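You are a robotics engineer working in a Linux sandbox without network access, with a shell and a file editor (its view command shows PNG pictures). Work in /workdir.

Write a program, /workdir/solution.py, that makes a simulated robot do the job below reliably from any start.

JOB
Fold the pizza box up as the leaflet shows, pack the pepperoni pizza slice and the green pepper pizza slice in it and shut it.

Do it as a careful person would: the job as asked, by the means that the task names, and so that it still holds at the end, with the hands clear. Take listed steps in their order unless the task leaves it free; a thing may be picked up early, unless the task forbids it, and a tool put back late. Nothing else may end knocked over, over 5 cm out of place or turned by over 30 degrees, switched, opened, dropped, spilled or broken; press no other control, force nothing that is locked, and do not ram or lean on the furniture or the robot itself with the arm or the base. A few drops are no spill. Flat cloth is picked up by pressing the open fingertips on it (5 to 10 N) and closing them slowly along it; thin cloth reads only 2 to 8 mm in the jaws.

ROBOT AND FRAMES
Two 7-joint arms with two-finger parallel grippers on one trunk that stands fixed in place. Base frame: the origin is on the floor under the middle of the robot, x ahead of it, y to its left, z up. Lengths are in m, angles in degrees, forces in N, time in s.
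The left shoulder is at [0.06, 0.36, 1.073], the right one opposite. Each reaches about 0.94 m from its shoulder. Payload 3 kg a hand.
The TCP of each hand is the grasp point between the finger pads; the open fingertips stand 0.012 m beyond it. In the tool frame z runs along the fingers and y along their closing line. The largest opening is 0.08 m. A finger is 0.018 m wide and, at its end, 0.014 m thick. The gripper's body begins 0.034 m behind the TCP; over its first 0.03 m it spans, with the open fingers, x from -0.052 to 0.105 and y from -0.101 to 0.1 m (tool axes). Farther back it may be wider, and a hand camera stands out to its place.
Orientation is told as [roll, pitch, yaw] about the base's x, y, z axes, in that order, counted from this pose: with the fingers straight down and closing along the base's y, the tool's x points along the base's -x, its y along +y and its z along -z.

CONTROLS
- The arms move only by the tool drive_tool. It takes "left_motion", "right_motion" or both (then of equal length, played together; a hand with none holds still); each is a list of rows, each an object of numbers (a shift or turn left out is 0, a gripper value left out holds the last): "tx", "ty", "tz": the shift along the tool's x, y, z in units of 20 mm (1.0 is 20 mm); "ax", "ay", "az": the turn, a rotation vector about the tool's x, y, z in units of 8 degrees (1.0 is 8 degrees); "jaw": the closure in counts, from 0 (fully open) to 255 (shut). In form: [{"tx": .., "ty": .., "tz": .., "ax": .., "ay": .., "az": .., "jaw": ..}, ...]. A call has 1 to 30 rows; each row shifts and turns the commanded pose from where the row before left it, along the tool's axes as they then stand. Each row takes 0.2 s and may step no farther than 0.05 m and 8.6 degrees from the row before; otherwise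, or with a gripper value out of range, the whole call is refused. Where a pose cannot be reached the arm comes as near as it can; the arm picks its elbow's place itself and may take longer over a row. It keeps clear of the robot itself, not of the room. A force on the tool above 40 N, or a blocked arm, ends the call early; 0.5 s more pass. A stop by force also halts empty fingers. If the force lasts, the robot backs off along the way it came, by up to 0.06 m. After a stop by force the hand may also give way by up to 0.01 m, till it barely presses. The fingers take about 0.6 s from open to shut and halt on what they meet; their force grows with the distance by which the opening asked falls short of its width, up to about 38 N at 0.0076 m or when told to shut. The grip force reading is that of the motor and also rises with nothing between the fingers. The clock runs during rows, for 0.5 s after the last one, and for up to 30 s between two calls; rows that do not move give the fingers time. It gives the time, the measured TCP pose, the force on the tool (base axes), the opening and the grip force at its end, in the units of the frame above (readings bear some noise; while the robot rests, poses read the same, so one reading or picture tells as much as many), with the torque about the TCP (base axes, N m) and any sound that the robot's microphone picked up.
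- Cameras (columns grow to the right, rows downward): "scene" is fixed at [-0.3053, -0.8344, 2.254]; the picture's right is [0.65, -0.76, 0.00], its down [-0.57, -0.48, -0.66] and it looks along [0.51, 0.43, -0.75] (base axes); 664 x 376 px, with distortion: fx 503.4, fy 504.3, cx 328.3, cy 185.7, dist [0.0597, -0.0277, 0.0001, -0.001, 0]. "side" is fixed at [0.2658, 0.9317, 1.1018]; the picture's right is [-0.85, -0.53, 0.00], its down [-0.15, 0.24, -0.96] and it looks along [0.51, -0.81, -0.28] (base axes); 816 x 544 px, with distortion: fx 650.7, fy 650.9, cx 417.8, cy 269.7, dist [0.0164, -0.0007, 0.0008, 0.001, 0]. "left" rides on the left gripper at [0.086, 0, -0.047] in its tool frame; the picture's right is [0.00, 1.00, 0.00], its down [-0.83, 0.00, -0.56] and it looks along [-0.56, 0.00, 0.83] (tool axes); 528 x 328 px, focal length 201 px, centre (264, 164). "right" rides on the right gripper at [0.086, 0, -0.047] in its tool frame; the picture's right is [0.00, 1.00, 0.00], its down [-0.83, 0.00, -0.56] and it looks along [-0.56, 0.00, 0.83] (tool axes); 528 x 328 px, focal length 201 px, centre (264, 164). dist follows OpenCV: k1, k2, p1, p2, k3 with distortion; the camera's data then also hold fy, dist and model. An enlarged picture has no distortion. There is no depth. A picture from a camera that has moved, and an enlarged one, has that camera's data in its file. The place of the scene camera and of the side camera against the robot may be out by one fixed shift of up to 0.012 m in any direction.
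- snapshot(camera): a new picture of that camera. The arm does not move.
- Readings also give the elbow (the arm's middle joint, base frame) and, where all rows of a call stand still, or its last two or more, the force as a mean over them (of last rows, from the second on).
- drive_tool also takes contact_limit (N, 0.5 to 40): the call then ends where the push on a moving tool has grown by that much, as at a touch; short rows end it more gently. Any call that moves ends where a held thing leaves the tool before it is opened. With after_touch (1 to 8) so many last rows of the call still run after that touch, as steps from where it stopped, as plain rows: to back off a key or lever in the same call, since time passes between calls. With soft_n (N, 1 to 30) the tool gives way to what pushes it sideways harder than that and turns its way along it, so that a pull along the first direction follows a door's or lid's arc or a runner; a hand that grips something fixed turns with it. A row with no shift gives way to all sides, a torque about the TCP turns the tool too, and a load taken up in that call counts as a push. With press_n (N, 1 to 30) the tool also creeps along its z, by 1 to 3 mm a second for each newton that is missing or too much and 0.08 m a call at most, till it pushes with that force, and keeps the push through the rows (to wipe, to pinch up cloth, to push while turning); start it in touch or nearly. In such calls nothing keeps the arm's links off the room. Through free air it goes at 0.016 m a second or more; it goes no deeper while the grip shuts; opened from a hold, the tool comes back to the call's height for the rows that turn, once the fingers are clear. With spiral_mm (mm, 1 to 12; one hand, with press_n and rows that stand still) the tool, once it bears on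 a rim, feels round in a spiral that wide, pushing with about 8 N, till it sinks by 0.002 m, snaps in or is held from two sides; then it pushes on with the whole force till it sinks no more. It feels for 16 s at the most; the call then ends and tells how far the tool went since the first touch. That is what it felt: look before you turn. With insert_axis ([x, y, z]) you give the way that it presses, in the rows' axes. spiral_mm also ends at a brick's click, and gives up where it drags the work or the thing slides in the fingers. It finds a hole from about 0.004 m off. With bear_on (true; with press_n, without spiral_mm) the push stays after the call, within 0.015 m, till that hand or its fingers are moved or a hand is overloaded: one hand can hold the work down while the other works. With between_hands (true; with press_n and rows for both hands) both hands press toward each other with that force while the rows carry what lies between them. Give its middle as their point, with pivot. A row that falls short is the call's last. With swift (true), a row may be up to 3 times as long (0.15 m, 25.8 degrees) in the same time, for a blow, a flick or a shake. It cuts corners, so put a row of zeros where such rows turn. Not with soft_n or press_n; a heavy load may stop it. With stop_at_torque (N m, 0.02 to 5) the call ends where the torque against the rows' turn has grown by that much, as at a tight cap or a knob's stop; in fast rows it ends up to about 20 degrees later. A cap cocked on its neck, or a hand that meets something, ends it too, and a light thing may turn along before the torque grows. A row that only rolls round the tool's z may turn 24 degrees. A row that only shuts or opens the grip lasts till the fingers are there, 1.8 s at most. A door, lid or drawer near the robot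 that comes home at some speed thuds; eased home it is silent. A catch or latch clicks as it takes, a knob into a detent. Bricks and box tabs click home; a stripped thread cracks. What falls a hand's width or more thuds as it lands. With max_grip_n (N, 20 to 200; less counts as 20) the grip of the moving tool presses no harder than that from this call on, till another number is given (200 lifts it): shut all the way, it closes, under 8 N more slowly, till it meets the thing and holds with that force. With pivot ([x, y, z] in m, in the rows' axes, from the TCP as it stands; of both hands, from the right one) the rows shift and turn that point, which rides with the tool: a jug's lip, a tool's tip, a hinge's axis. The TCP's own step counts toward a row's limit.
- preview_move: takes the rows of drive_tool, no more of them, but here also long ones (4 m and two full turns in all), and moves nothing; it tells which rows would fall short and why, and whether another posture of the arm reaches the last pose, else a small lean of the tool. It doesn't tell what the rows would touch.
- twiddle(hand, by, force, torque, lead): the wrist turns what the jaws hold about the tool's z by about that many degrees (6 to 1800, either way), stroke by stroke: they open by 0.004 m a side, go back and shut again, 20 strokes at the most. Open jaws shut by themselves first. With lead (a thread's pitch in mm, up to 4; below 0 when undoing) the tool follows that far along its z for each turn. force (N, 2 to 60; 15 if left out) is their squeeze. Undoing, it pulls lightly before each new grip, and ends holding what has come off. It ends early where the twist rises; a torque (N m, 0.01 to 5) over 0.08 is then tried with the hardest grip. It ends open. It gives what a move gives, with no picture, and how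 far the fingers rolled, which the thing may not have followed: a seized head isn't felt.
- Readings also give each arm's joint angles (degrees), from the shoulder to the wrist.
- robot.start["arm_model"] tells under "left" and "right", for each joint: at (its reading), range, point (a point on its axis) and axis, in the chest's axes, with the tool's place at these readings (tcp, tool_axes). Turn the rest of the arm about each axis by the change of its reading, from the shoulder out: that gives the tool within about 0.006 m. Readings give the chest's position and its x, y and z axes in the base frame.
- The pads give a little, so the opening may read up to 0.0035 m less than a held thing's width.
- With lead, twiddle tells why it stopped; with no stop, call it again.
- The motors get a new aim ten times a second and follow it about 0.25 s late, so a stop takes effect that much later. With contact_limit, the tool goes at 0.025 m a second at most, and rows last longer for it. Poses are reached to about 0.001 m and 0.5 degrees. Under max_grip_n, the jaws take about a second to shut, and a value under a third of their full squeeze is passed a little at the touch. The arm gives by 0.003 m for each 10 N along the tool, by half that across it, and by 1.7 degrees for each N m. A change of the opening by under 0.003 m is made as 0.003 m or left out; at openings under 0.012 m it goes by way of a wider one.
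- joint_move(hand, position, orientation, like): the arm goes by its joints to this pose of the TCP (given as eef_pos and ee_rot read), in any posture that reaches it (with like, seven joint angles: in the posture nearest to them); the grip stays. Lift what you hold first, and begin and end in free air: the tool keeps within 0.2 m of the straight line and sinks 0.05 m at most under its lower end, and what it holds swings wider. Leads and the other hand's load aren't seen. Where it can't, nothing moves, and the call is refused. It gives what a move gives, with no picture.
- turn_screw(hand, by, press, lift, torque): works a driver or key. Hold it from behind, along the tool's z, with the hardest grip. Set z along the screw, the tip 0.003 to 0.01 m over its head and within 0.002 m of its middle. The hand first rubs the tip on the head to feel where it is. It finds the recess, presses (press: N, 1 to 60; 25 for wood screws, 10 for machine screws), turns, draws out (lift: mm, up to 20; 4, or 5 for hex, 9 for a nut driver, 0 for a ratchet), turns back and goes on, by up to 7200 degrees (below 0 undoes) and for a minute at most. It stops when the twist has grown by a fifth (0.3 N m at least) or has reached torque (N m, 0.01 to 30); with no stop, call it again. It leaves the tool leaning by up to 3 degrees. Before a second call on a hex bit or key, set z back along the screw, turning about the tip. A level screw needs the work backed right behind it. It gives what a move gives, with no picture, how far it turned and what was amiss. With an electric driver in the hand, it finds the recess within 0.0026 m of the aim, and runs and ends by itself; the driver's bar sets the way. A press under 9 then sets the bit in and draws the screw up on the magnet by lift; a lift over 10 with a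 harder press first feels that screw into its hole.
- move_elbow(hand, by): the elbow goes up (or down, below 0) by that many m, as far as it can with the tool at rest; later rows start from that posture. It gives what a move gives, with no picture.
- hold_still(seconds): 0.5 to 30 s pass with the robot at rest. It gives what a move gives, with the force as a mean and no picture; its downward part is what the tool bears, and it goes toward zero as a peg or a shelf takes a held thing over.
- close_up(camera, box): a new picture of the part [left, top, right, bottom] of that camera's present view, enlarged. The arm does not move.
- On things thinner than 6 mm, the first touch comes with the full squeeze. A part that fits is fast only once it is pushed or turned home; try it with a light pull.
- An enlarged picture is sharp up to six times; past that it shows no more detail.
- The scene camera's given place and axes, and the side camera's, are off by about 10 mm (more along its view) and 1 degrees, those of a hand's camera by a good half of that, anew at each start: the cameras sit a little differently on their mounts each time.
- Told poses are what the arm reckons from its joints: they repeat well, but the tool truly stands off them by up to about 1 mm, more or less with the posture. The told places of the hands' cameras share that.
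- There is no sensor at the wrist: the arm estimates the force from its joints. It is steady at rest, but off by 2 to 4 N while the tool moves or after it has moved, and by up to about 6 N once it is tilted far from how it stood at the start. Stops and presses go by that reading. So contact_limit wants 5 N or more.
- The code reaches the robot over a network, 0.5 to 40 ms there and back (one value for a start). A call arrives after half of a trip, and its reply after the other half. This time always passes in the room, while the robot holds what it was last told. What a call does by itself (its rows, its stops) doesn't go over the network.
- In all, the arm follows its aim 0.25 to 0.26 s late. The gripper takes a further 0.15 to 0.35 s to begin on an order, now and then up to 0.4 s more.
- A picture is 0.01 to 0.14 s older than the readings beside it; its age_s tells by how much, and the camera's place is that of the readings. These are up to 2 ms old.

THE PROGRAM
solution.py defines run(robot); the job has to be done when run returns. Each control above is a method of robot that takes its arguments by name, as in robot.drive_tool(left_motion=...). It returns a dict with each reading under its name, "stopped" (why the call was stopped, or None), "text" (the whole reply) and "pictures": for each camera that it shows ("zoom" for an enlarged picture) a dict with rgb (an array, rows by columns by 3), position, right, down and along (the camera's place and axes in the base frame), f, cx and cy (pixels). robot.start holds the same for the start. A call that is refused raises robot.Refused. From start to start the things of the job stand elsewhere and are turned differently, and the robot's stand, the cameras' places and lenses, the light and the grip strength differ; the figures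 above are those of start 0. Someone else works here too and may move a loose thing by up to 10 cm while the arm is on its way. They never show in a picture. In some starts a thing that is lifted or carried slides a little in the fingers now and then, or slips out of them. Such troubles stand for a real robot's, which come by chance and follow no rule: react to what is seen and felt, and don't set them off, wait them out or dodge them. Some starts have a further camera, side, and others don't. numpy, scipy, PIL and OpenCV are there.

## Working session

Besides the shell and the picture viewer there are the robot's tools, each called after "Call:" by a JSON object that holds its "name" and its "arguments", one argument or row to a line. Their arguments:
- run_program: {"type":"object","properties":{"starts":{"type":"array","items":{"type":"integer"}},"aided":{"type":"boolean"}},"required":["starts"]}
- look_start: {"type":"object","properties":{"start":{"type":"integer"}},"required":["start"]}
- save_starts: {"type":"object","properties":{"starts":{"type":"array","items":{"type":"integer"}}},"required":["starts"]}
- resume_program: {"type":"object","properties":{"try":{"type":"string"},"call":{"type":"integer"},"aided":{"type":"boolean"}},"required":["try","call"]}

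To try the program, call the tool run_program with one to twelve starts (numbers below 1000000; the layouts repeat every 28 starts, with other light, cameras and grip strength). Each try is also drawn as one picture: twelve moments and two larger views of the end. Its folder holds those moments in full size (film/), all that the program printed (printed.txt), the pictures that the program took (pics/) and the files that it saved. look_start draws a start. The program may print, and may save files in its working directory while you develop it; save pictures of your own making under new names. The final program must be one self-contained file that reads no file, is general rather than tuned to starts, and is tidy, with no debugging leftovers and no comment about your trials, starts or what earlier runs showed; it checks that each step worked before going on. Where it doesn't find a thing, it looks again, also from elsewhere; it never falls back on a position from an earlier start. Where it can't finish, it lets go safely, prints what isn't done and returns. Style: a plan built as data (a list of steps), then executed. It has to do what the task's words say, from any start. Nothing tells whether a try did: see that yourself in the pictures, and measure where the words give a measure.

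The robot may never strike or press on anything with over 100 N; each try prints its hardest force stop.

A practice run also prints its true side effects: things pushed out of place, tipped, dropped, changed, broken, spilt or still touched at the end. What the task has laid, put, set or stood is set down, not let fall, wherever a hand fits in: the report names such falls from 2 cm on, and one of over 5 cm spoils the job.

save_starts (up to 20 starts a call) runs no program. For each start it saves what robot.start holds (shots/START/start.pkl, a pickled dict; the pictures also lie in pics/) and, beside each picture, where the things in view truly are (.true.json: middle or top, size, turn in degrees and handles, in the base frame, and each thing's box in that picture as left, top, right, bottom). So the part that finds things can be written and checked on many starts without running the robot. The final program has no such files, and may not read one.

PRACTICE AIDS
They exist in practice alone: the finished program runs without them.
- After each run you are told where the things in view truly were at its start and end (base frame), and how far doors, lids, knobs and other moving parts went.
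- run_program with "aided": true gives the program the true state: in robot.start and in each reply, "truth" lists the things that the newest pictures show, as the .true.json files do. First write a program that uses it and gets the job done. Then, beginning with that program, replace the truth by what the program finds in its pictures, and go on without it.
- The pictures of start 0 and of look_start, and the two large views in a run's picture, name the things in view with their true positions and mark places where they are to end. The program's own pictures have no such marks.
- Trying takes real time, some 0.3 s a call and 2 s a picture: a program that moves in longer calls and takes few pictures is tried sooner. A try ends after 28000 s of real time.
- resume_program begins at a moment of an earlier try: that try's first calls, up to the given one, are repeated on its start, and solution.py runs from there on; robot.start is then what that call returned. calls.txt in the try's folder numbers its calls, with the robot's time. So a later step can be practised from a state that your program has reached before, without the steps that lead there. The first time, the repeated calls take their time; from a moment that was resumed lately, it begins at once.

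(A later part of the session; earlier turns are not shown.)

```bash
cd /workdir && ls && wc -l src/*.py && cat src/g_lid.py
```

```text
__pycache__
dev
pics
runs
shots
solution.py
src
start0
  319 src/a_base.py
   42 src/b_box.py
  237 src/c_see.py
  216 src/d_cell.py
  152 src/e_place.py
  140 src/e_side.py
  136 src/f_tray.py
  189 src/g_lid.py
  160 src/h_pack.py
  103 src/i_plan.py
 1694 total


NEAR_PINCH, FAR_PINCH = Pinch("right", -1, -40, 90, 20), Pinch("left", 1, -20, 90, 0)
RAISED = {"back wall": 41.0, "lid": 7.0}
UNSURE_LID = {"back wall": 6.0, "lid": 8.0}


def lid_edge(box, angle, out=0.0):
    """The backs of the leaning fingers under the flap's edge, with the whole lid swung up by an angle."""
    low, lean = np.interp(angle, (10, 50, 90), (26, 24, 18)), np.interp(angle, (20, 60, 90), (30, 18, 5))
    at = (0, 96.5 + 270.5 * cos(angle) + 1.5 * sin(angle) - low * sin(lean) / cos(lean) + out, 1.5 + 270.5 * sin(angle) - low)
    return box.pose(at, grip(-90, (U, -lean)), (-9, 0, 12), 50)


def lid_back(box, angle, radius, lean):
    """The fingertips on the lid's outer face, at an angle and a distance from the back wall's crease."""
    at = (0, 96.5 + radius * cos(angle) + 1.5 * sin(angle), 1.5 + radius * sin(angle) - 1.5 * cos(angle))
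    return box.pose(at, grip(-90, (U, -lean)), (-9, 0, 12), 50)


# The fingertips slide down the lid as they push it upright, so that the back wall's crease takes the whole bend.
LID_SWING = 66.0
LID_PUSH = [(LID_SWING, 250, 20), (69, 248, 63), (71, 150, 62), (80, 115, 54), (90, 100, 44), (94, 75, 39), (97, 60, 38)]


def lid_strokes(cell):
    return [NEAR_PINCH.stroke(), ("left", [lid_edge(LOCAL, 9, 40), *(lid_back(LOCAL, *key) for key in LID_PUSH)])]


def raise_lid(cell):
    """Tips the tray so that the other hand gets under the lid, which then swings the back wall upright and lets it spring back."""
    rig, pinch, hand = cell.rig, NEAR_PINCH, "left"
    cell.aside(hand)
    pinch.take(cell)
    box, start = cell.box, max(cell.angle(*LID) - 5, 9)
    push = [lid_back(box, *key) for key in [LID_PUSH[0], *between(LID_PUSH, (3, 20, 7))]]
    cell.travel(hand, lid_edge(box, start, 40).shifted(60 * Z), push[::4])
    tips = [pinch.pose(box.turned(vec(0, -98, 0), U, angle)) for angle in range(0, 13, 2)]
    rig.play({pinch.hand: tips})
    rig.move(hand, lid_edge(box, start, 30), lid_edge(box, start), step=10)
    rig.play({pinch.hand: tips[::-1]})
    pinch.press(cell, 8)
    rig.move(hand, *(lid_edge(box, angle) for angle in np.arange(start + 1, LID_SWING, 3)))
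    note(cell, hand, "edge")
    rig.move(hand, *push)
    note(cell, hand, "up")
    rig.wait(10)
    note(cell, hand, "held")
    rig.move(hand, *push[::-1], *(lid_edge(box, angle) for angle in np.arange(LID_SWING, 34, -5)), lid_edge(box, 40, 40).shifted(40 * Z))
    cell.folds.update(RAISED)
    pinch.release(cell)
    cell.look(pinch.hand, UNSURE_LID, [swung(8)])


# The lid's rims: where the jaws take each, how they point, and how far it is bent to stay half folded.
RIM_GRIPS = {"flap": ((5, 349), tool(-(cos(20) * V + sin(20) * U), U), 113.0),
             "right wing": ((102, 282), tool(-(cos(70) * V + sin(70) * U), V), 100.0),
             "left wing": ((-102, 282), tool(-(cos(70) * V - sin(70) * U), V), 100.0)}


def rim_pose(box, folds, name, angle, gap=None):
    at, R, _ = RIM_GRIPS[name]
    return panel(box, name, {**folds, name: angle}).pose((*at, 1.5), R, gap=gap)


def rim_strokes(cell, name, pinch):
    over = RIM_GRIPS[name][2]
    poses = [rim_pose(LOCAL, cell.folds, name, share * over).back(off) for share, off in ((0, 60), (0.58, 60), (0.58, 0), (1, 0))]
    return [pinch.stroke(), (other(pinch.hand), poses)]


def bend_rim(cell, name, pinch):
    """One hand holds the tray while the other takes a wing or the flap by its faces and bends it past square."""
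    rig, hand, over, start = cell.rig, other(pinch.hand), RIM_GRIPS[name][2], cell.angle(name)
    cell.aside(hand)
    pinch.take(cell)
    pinch.press(cell, 8)

    def at(angle, gap=None):
        return rim_pose(cell.box, cell.folds, name, angle, gap)

    cell.travel(hand, at(start, 70).back(60), [at(over / 2), at(over)])
    rig.move(hand, at(start), step=15)
    rig.jaws(hand, 0, 7)
    note(cell, hand, "pinch")
    if not 0.8 < rig.gap(hand) < 6:
        raise Trouble("the jaws missed the %s" % name)
    rig.move(hand, *(at(angle) for angle in np.linspace(start, over, 20)))
    rig.wait(8)
    note(cell, hand, "over")
    if rig.gap(hand) < 0.8:
        raise Trouble("the %s slipped out of the jaws" % name)
    rig.move(hand, *(at(angle) for angle in np.linspace(over, 0.58 * over, 7)))
    rig.jaws(hand, 30, 4)
    rig.move(hand, rig.aim[hand].back(60), step=20)
    cell.folds[name] = 0.58 * over
    cell.park(hand)
    pinch.release(cell)
    cell.look(pinch.hand, UNSURE_LID, [{name: start}])


def swung(angle):
    """The folds of the back wall and lid when the lid has been swung up by an angle in all."""
    wall = np.interp(angle, (0, 97, 115, 125), (0, 84, 89, 90))
    return {"back wall": wall, "lid": angle - wall}


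def lid_shape(angle, wings, flap=65.5):
    return {**swung(angle), "left wing": wings, "right wing": wings, "flap": flap}


LID_SHAPES = [*(lid_shape(angle, 58.0) for angle in (45, 70, 95)), *(lid_shape(angle, 88.0) for angle in (125, 150, 170)), lid_shape(180, 88.0, 90.0)]


def cradle(box, s, angle, rest):
    """The shut fingers against a wing's outer face, pressing it the squarer the farther the lid has swung."""
    share = np.interp(angle, (80, 112), (0, 1))
    wing, R = rest + (93 - rest) * share, turn(V, -97 * s) @ turn(U, 15) @ tool(Z, -s * U)
    normal = vec(s * sin(wing), 0, -cos(wing))
    spot = min((vec(x, y, 12) for x in (-9, 9) for y in (-14, 14)), key=lambda corner: R @ corner @ normal)
    at = vec(s * (87 + 24 * cos(wing) - 1.5 * min(1, 3 * share)), 283, 1.5 + 24 * sin(wing)) + 1.5 * normal
    return panel(box, "lid", swung(angle)).pose(at, R, spot, 0)


def tuck_strokes(cell):
    strokes = [(hand, [cradle(LOCAL, s, angle, 58).back(off) for angle, off in ((30, 40), (90, 0), (152, 15))]) for hand, s in zip(HANDS, (1, -1))]
    return strokes + [("right", [block_pose(LOCAL, 35)]), ("left", [astride(LOCAL, 62, 80, 22, 20), astride(LOCAL, 88, 60, 0, 0)])]


def tuck_wings(cell, end=152.0):
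    """Both hands swing the lid over by its wings and squeeze these so that they go down inside the side walls."""
    rig, signs = cell.rig, {"left": 1, "right": -1}
    cell.inspect("left", UNSURE_LID)
    start = cell.angle(*LID) - 8

    def at(hand, angle):
        return cradle(cell.box, signs[hand], angle, cell.folds[SIDES[signs[hand]] + " wing"])

    for hand in HANDS:
        cell.travel(hand, at(hand, start).back(40), [at(hand, 90), at(hand, end)], 30)
    rig.play({hand: rig.line(hand, [at(hand, start)], 12) for hand in HANDS})
    for stop in (80, 112, 130, 140, 146, end):
        if stop > start:
            rig.play({hand: [at(hand, angle) for angle in np.arange(stop, start, -2.5)[::-1]] for hand in HANDS})
            start = stop
            for hand in HANDS: note(cell, hand, stop)
    rig.wait(5)
    cell.folds.update(swung(end), **{"left wing": 88.0, "right wing": 88.0})
    rig.play({hand: rig.line(hand, [at(hand, end).back(15)], 5) for hand in HANDS})
    rig.play({hand: rig.line(hand, [at(hand, end).back(60).shifted(160 * Z)], 25) for hand in HANDS})
    cell.park("right")
    cell.inspect("left", {"back wall": 3.0, "lid": 12.0}, LID_SHAPES[:4])


def block_pose(box, out=0.0, z=30.0):
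    """The fingertips behind the back wall, so that the box cannot slide back."""
    return box.pose((0, 98 + out, z), grip(-90, (U, -28)), (-9, 0, 12), 70)


def astride(box, lid, gap, beyond, lean):
    """One finger on the lid and the other before its flap, a distance beyond the flap's crease."""
    R = turn(U, lean) @ tool(Z, U)
    at = (0, 327.7 + beyond, gap * sin(lean))
    return panel(box, "lid", {"back wall": 90.0, "lid": lid}).pose(at, R, (0, np.sign(R[1, 1]) * gap / 2, 12), gap)


def shut_lid(cell):
    """Draws the flap in with one finger, while the other presses the lid down till the flap is behind the front wall."""
    rig, hand, blocker = cell.rig, "left", "right"
    cell.inspect(hand, {"lid": 5.0})
    box, start = cell.box, min(cell.angle(*LID) - 94, 62)
    cell.aside(hand)
    cell.travel(blocker, block_pose(box, 35, 160))
    rig.move(blocker, block_pose(box, 35, 110), block_pose(box, 15))
    rig.move(blocker, block_pose(box, 0.5), step=5)
    keys = [(start, 80, 22, 20), (66, 80, 21, 20), (68, 50, -6.5, 20), (76, 50, -6.5, 20), (82, 50, -6.5, 20), (83, 60, 4, 12), (88, 60, 0, 0)]
    cell.travel(hand, astride(box, *keys[0]).shifted(110 * Z), [astride(box, *keys[-1])])
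    rig.move(hand, astride(box, *keys[0]), step=15)
    for pair in zip(keys, keys[1:]):
        rig.move(hand, *(astride(box, *key) for key in between(pair, (1.5, 5, 5, 2))), step=4)
        note(cell, hand, pair[1])
    rig.wait(5)
    cell.folds.update({"back wall": 90.0, "lid": 90.0, "flap": 90.0})
    rig.shift(hand, 12 * Z, step=4)
    rig.shift(hand, 120 * Z)
    cell.park(hand)
    rig.move(blocker, block_pose(box, 20), block_pose(box, 35, 130), step=15)
    cell.park(blocker)
    cell.inspect(hand, {"back wall": 3.0, "lid": 5.0}, LID_SHAPES[4:6])
```

```bash
cd /workdir && cat src/a_base.py src/b_box.py
```

```text
import copy
import re
from collections import Counter, namedtuple
from functools import partial

import cv2
import numpy as np
from scipy.optimize import least_squares
from scipy.spatial.transform import Rotation

# Lengths are in millimetres and angles in degrees, except in calls to the robot.
HANDS = ("left", "right")
U, V, Z = np.eye(3)
DOWN = np.diag([-1.0, 1.0, -1.0])
PATIENCE = 10


class Trouble(Exception):
    """A step could not be done."""


class Stopped(Trouble):
    """The robot ended a move early."""


def vec(*xyz):
    return np.array(xyz, float)


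def turn(axis, angle):
    return cv2.Rodrigues(np.asarray(axis, float) * np.radians(angle))[0]


def cos(angle):
    return np.cos(np.radians(angle))


def sin(angle):
    return np.sin(np.radians(angle))


def wrap(angle):
    return (angle + 180.0) % 360.0 - 180.0


class Pose:
    """A place and orientation of the TCP, and the opening of the jaws (None keeps it)."""

    def __init__(self, p, R, gap=None):
        self.p, self.R, self.gap = np.array(p, float), R, gap

    def shifted(self, by, gap=None):
        return Pose(self.p + by, self.R, self.gap if gap is None else gap)

    def back(self, by, gap=None):
        return self.shifted(-by * self.R[:, 2], gap)

    def towards(self, other, step, angle):
        """Poses in even steps along the straight way to another pose."""
        rv = Rotation.from_matrix(self.R.T @ other.R).as_rotvec()
        n = int(np.ceil(max(np.linalg.norm(other.p - self.p) / step, np.degrees(np.linalg.norm(rv)) / angle, 1)))
        return [Pose(self.p + (other.p - self.p) * k / n, self.R @ Rotation.from_rotvec(rv * k / n).as_matrix(), other.gap)
                for k in range(1, n + 1)]


class Arm:
    """Kinematics of one arm, used to choose postures with the elbow up and out."""

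    def __init__(self, model, chest, chest_axes, outward):
        A = np.array(chest_axes, float).T
        self.at = np.array(model["at"], float)
        self.range = np.array(model["range"], float)
        self.points = 1000 * (np.array(model["point"]) @ A.T + chest)
        self.axes = np.array(model["axis"]) @ A.T
        self.axes /= np.linalg.norm(self.axes, axis=1)[:, None]
        self.tcp = 1000 * (A @ model["tcp"] + chest)
        self.tool = Rotation.from_matrix(A @ np.array(model["tool_axes"]).T).as_matrix()
        self.outward = outward

    def forward(self, q):
        """The joints' points and axes, and the tool's place and orientation."""
        turns = Rotation.from_rotvec(self.axes * np.radians(q - self.at)[:, None]).as_matrix()
        R, t, points, axes = np.eye(3), np.zeros(3), [], []
        for step, point, axis in zip(turns, self.points, self.axes):
            points.append(R @ point + t)
            axes.append(R @ axis)
            R, t = R @ step, t + R @ (point - step @ point)
        return np.array(points), np.array(axes), R @ self.tcp + t, R @ self.tool

    def compliance(self, q):
        """How far the tool gives, in millimetres for each newton."""
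        points, axes, p, R = self.forward(np.array(q, float))
        J = np.cross(axes, (p - points) / 1000).T
        return J @ np.diag([0.45, 0.45, 0.58, 0.58, 1.0, 1.0, 1.0]) @ J.T + 0.2 * np.eye(3) + 0.12 * np.outer(R[:, 2], R[:, 2])

    def spare(self, p, along):
        """How much farther the arm could stretch with the TCP at these places and the fingers in this direction."""
        wrist = p - 207 * along - self.points[1]
        lengthwise = (wrist * along).sum(axis=-1)
        return 719 - np.hypot(np.linalg.norm(wrist - lengthwise[..., None] * along, axis=-1) - 88, lengthwise)

    def posture(self, pose, swivel=15.0, near=None, margin=4.0):
        """Joint angles for a pose (next to given ones, if any), and by how much they miss it."""
        def misfit(q):
            points, _, p, R = self.forward(q)
            reach, upper = points[4] - points[0], points[3] - points[0]
            side = np.cross(Z, reach) * self.outward
            side /= np.linalg.norm(side)
            up = np.cross(reach, side) * self.outward / np.linalg.norm(reach)
            swing = np.degrees(np.arctan2(upper @ side, upper @ up))
            twist = np.degrees(Rotation.from_matrix(R @ pose.R.T).as_rotvec())
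            return np.r_[p - pose.p, 2 * twist, 0.02 * (swing - swivel), 0.002 * q[[0, 2, 4]]]

        low, high = self.range[:, 0] + margin, self.range[:, 1] - margin
        best = None
        for guess in [vec(0, 15, 0, 110, 0, 55, roll) for roll in (-45, -150, 60)] if near is None else [near]:
            fit = least_squares(misfit, np.clip(guess, low + 0.1, high - 0.1), bounds=(low, high), x_scale=30.0, max_nfev=60)
            if best is None or fit.cost < best.cost:
                best = fit
            if best.cost < 0.1:
                break
        return best.x, np.linalg.norm(best.fun[:6])


class Rig:
    """The two arms: keeps what they were told and what they last read."""

    def __init__(self, robot):
        self.robot = robot
        self.read = robot.start
        chest, axes = np.array(self.read["chest position"]), self.read["chest axes"]
        self.arms = {h: Arm(self.read["arm_model"][h], chest, axes, 1 if h == "left" else -1) for h in HANDS}
        self.aim = {h: self.pose(h) for h in HANDS}
        self.clicks, self.patience = 0, PATIENCE

    def call(self, name, **args):
        reply = getattr(self.robot, name)(**args)
        self.clicks += sum(line.count("click") for line in reply["text"].splitlines() if "heard" in line)
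        if "left_eef_pos" in reply:
            self.read = reply
        return reply

    def pose(self, hand):
        R = Rotation.from_euler("xyz", self.read[hand + "_ee_rot"], degrees=True).as_matrix() @ DOWN
        return Pose(1000 * np.array(self.read[hand + "_eef_pos"]), R)

    def force(self, hand):
        return np.array(self.read[hand + "_wrist_force"], float)

    def squeeze(self, hand):
        return self.read[hand + "_grip_force"]

    def gap(self, hand):
        return 1000 * self.read[hand + "_grip_width"]

    def give(self, hand, push):
        """How far beyond a thing the aim has to lie for the tool to push it with this force."""
        return self.arms[hand].compliance(self.read[hand + "_joint angles"]) @ push

    def rows(self, hand, poses):
        last, rows = self.aim[hand], []
        for pose in poses:
            shift = last.R.T @ (pose.p - last.p) / 20
            twist = np.degrees(Rotation.from_matrix(last.R.T @ pose.R).as_rotvec()) / 8
            row = {k: round(float(x), 5) for k, x in zip(("tx", "ty", "tz", "ax", "ay", "az"), (*shift, *twist))}
            if pose.gap is not None:
                row["jaw"] = float(np.clip(255 * (1 - pose.gap / 80), 0, 255))
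            rows.append(row)
            last = pose
        return rows

    def line(self, hand, poses, step=40.0, angle=8.0):
        """The rows' poses from the hand's present aim through the given poses."""
        out = [self.aim[hand]]
        for pose in poses:
            out += out[-1].towards(pose, step, angle)
        return out[1:]

    def play(self, paths, **options):
        """Plays one path of poses for each given hand. Card that springs out of the jaws does not end it."""
        n = max(map(len, paths.values()))
        paths = {h: path + [path[-1]] * (n - len(path)) for h, path in paths.items()}
        parts = {h: path[:30] for h, path in paths.items()}
        reply = self.call("drive_tool", **{h + "_motion": self.rows(h, part) for h, part in parts.items()}, **options)
        self.aim.update({h: part[-1] for h, part in parts.items()})
        if "held thing" in (reply["stopped"] or "") and self.patience > 0:
            row = min(int(re.search(r"row (\d+)", reply["stopped"]).group(1)), n - 1)
            rest = {h: paths[h][row:] if h in paths else [self.aim[h].shifted(0)] for h in HANDS}
            self.aim, self.patience = {h: self.pose(h) for h in HANDS}, self.patience - 1
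            self.play({h: self.line(h, path[:1], 10, 4) for h, path in rest.items()}, **options)
            return self.play({h: rest[h] for h in paths}, **options)
        self.confirm(reply, paths)
        if n > 30:
            self.play({h: path[30:] for h, path in paths.items()}, **options)

    def confirm(self, reply, hands):
        if reply["stopped"]:
            self.aim = {h: self.pose(h) for h in HANDS}
            raise Stopped(reply["stopped"])
        if "out of reach" in reply["text"]:
            self.aim.update({h: self.pose(h) for h in hands})
            raise Trouble("a pose was out of reach")

    def move(self, hand, *poses, step=40.0, angle=8.0, **options):
        self.play({hand: self.line(hand, poses, step, angle)}, **options)

    def shift(self, hand, by, gap=None, step=40.0, **options):
        self.move(hand, self.aim[hand].shifted(by, gap), step=step, **options)

    def jaws(self, hand, gap, rows=3):
        self.play({hand: [self.aim[hand].shifted(0, gap)] * rows})

    def wait(self, seconds):
        self.call("hold_still", seconds=seconds)

    def postures(self, hand, poses, swivel=15.0, margin=4.0):
        """Joint angles for poses that follow each other, with the elbow up and out, and the worst miss."""
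        best = ([], np.inf)
        for order in (-1, 1):
            angles, misses = [None], []
            for pose in poses[::order]:
                q, miss = self.arms[hand].posture(pose, swivel, angles[-1], margin)
                angles.append(q)
                misses.append(miss)
            best = min(best, (angles[1:][::order], max(misses)), key=lambda each: each[1])
            if best[1] < 1:
                break
        return best

    def swing(self, hand, pose, q):
        """Goes by the joints to a pose in a given posture."""
        angles = Rotation.from_matrix(pose.R @ DOWN).as_euler("xyz", degrees=True)
        reply = self.call("joint_move", hand=hand, position=(pose.p / 1000).tolist(), orientation=angles.tolist(), like=q.tolist())
        self.aim[hand] = Pose(pose.p, pose.R)
        self.confirm(reply, [hand])

    def settle(self, hand, pose):
        """Moves the aim so that the hand's reading comes to a pose. Gives the pose's correction as a function."""
        now, aim = self.pose(hand), self.aim[hand]
        offset, twist = aim.p - now.p, aim.R @ now.R.T

        def corrected(other):
            return Pose(other.p + offset, twist @ other.R, other.gap)

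        self.move(hand, corrected(pose), step=3.0)
        return corrected

    def touch(self, hand, pose):
        """Lowers the hand onto what it should meet at a pose. Gives how much higher it met it."""
        self.move(hand, pose.shifted(10 * Z), step=20)
        self.play({hand: self.line(hand, [pose.shifted(2 * Z)], 4) + pose.shifted(2 * Z).towards(pose.shifted(self.give(hand, -6 * Z) - Z), 1.2, 8)})
        return self.pose(hand).p[2] - pose.p[2]


class Frame:
    """A set of axes u, v, z. On the box, u runs across it, v toward its lid and z up from the table."""

    def __init__(self, origin, axes):
        self.origin = np.array(origin, float)
        self.axes = axes if np.ndim(axes) else turn(Z, axes)
        self.yaw = np.degrees(np.arctan2(self.axes[1, 0], self.axes[0, 0]))

    def point(self, *at):
        return self.origin + self.axes @ vec(*at)

    def way(self, *along):
        return self.axes @ vec(*along)

    def local(self, p):
        return (np.asarray(p) - self.origin) @ self.axes

    def turned(self, about, axis, angle):
        """These axes, turned about a line through one of their points."""
        R = turn(axis, angle)
        return Frame(self.point(*(about - R @ about)), self.axes @ R)

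    def pose(self, at, R, spot=(0, 0, 12), gap=None):
        """The pose that brings a spot of the tool to a point, with the orientation R in these axes."""
        return Pose(self.point(*(vec(*at) - R @ vec(*spot))), self.axes @ R, gap)


def tool(along, camera):
    """The orientation with the fingers along one direction and the camera toward another."""
    z = vec(*along) / np.linalg.norm(along)
    y = np.cross(z, camera)
    y /= np.linalg.norm(y)
    return np.c_[np.cross(y, z), y, z]


def grip(yaw, *leans):
    """Fingers down, turned about z and then leant about further axes. At yaw 0 the jaws close along v."""
    R = turn(Z, yaw) @ DOWN
    for axis, angle in leans:
        R = turn(axis, angle) @ R
    return R


def lowest(R, gap):
    """The middle of the fingertips' lowest corner, edge or face, in tool axes."""
    corners = np.array([(x, y, 12) for x in (-9, 9) for y in (-gap / 2 - 14, gap / 2 + 14)], float)
    height = corners @ R[2]
    return corners[height < height.min() + 0.05].mean(axis=0)


def between(keys, step):
    """Rows of numbers from key to key, changing by no more than a step."""
    keys = np.array(keys, float)
    return [a + (b - a) * k for a, b in zip(keys, keys[1:]) for k in np.linspace(0, 1, int(np.max(np.abs(b - a) / step)) + 2)[1:]]


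def stepped(make, keys):
    """A path through keys along which the opening changes in steps that the jaws can follow."""
    path = []
    for a, b in zip(np.array(keys, float), np.array(keys[1:], float)):
        first, last = make(*a), make(*b)
        n = max(1, round(abs(first.gap - last.gap) / 4), int(np.linalg.norm(first.p - last.p) / 12))
        for k in range(1, n + 1):
            path += [make(*(a + (b - a) * (k - lag) / n)).shifted(0, make(*(a + (b - a) * k / n)).gap) for lag in (0.7, 0.3, 0)]
    return path


TABLE, CARD, BOARD, SLICE = 740.0, 3.0, 12.0, 14.0

# The flat blank in the box's axes. Each panel: its parent, a point on its crease, the way it extends, its outline.
def mirrored(half):
    return half + [(-u, v) for u, v in reversed(half)]


PANELS = {
    "base": (None, (0, 0), None, mirrored([(91.5, -96.5), (91.5, 96.5)])),
    "front wall": ("base", (0, -96.5), -V, mirrored([(93, -96.5), (93, -144.5)])),
    "wall top": ("front wall", (0, -144.5), -V, mirrored([(89, -144.5), (89, -151.3)])),
    "inner wall": ("wall top", (0, -151.3), -V,
                   mirrored([(89, -151.3), (86, -198), (66, -198), (64, -200.8), (32, -200.8), (30, -198)])),
    "back wall": ("base", (0, 96.5), V, mirrored([(93, 96.5), (93, 144.7)])),
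    "lid": ("back wall", (0, 144.7), V, mirrored([(87, 144.7), (87, 327.7)])),
    "flap": ("lid", (0, 327.7), V, mirrored([(82, 327.7), (70.3, 366.8)])),
}
for SIGN, NAME in ((-1, "left"), (1, "right")):
    for PART, PARENT, CREASE, WAY, OUTLINE in (
            ("side", "base", (91.5, 0), SIGN * U, [(91.5, -93.2), (139.5, -93.2), (139.5, 93.2), (91.5, 93.2)]),
            ("front ear", NAME + " side", (115, -93.2), -V, [(95, -93.2), (137.5, -93.2), (137.5, -133.5), (127.8, -153.5), (95, -153.5)]),
            ("back ear", NAME + " side", (115, 93.2), V, [(95, 93.2), (137.5, 93.2), (137.5, 128.2), (127.6, 148.2), (95, 148.2)]),
            ("wing", "lid", (87, 240), SIGN * U, [(87, 148), (97, 153), (106, 160), (114, 170), (121, 182), (126.7, 195), (126.7, 304.7), (87, 320)])):
        PANELS[NAME + " " + PART] = (PARENT, (SIGN * CREASE[0], CREASE[1]), WAY, [(SIGN * u, v) for u, v in OUTLINE])


def panel(box, name, folds):
    """The axes that carry the flat blank's coordinates of a panel to where it stands with these folds."""
    parent, crease, way, _ = PANELS[name]
    if parent is None:
        return box
    return panel(box, parent, folds).turned(vec(*crease, 1.5), np.cross(way, Z), folds.get(name, 0.0))


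def panels(box, folds):
    frames = {None: box}
    for name, (parent, crease, way, _) in PANELS.items():
        frames[name] = frames[parent].turned(vec(*crease, 1.5), vec(way[1], -way[0], 0), folds[name]) if folds.get(name) else frames[parent]
    del frames[None]
    return frames
```

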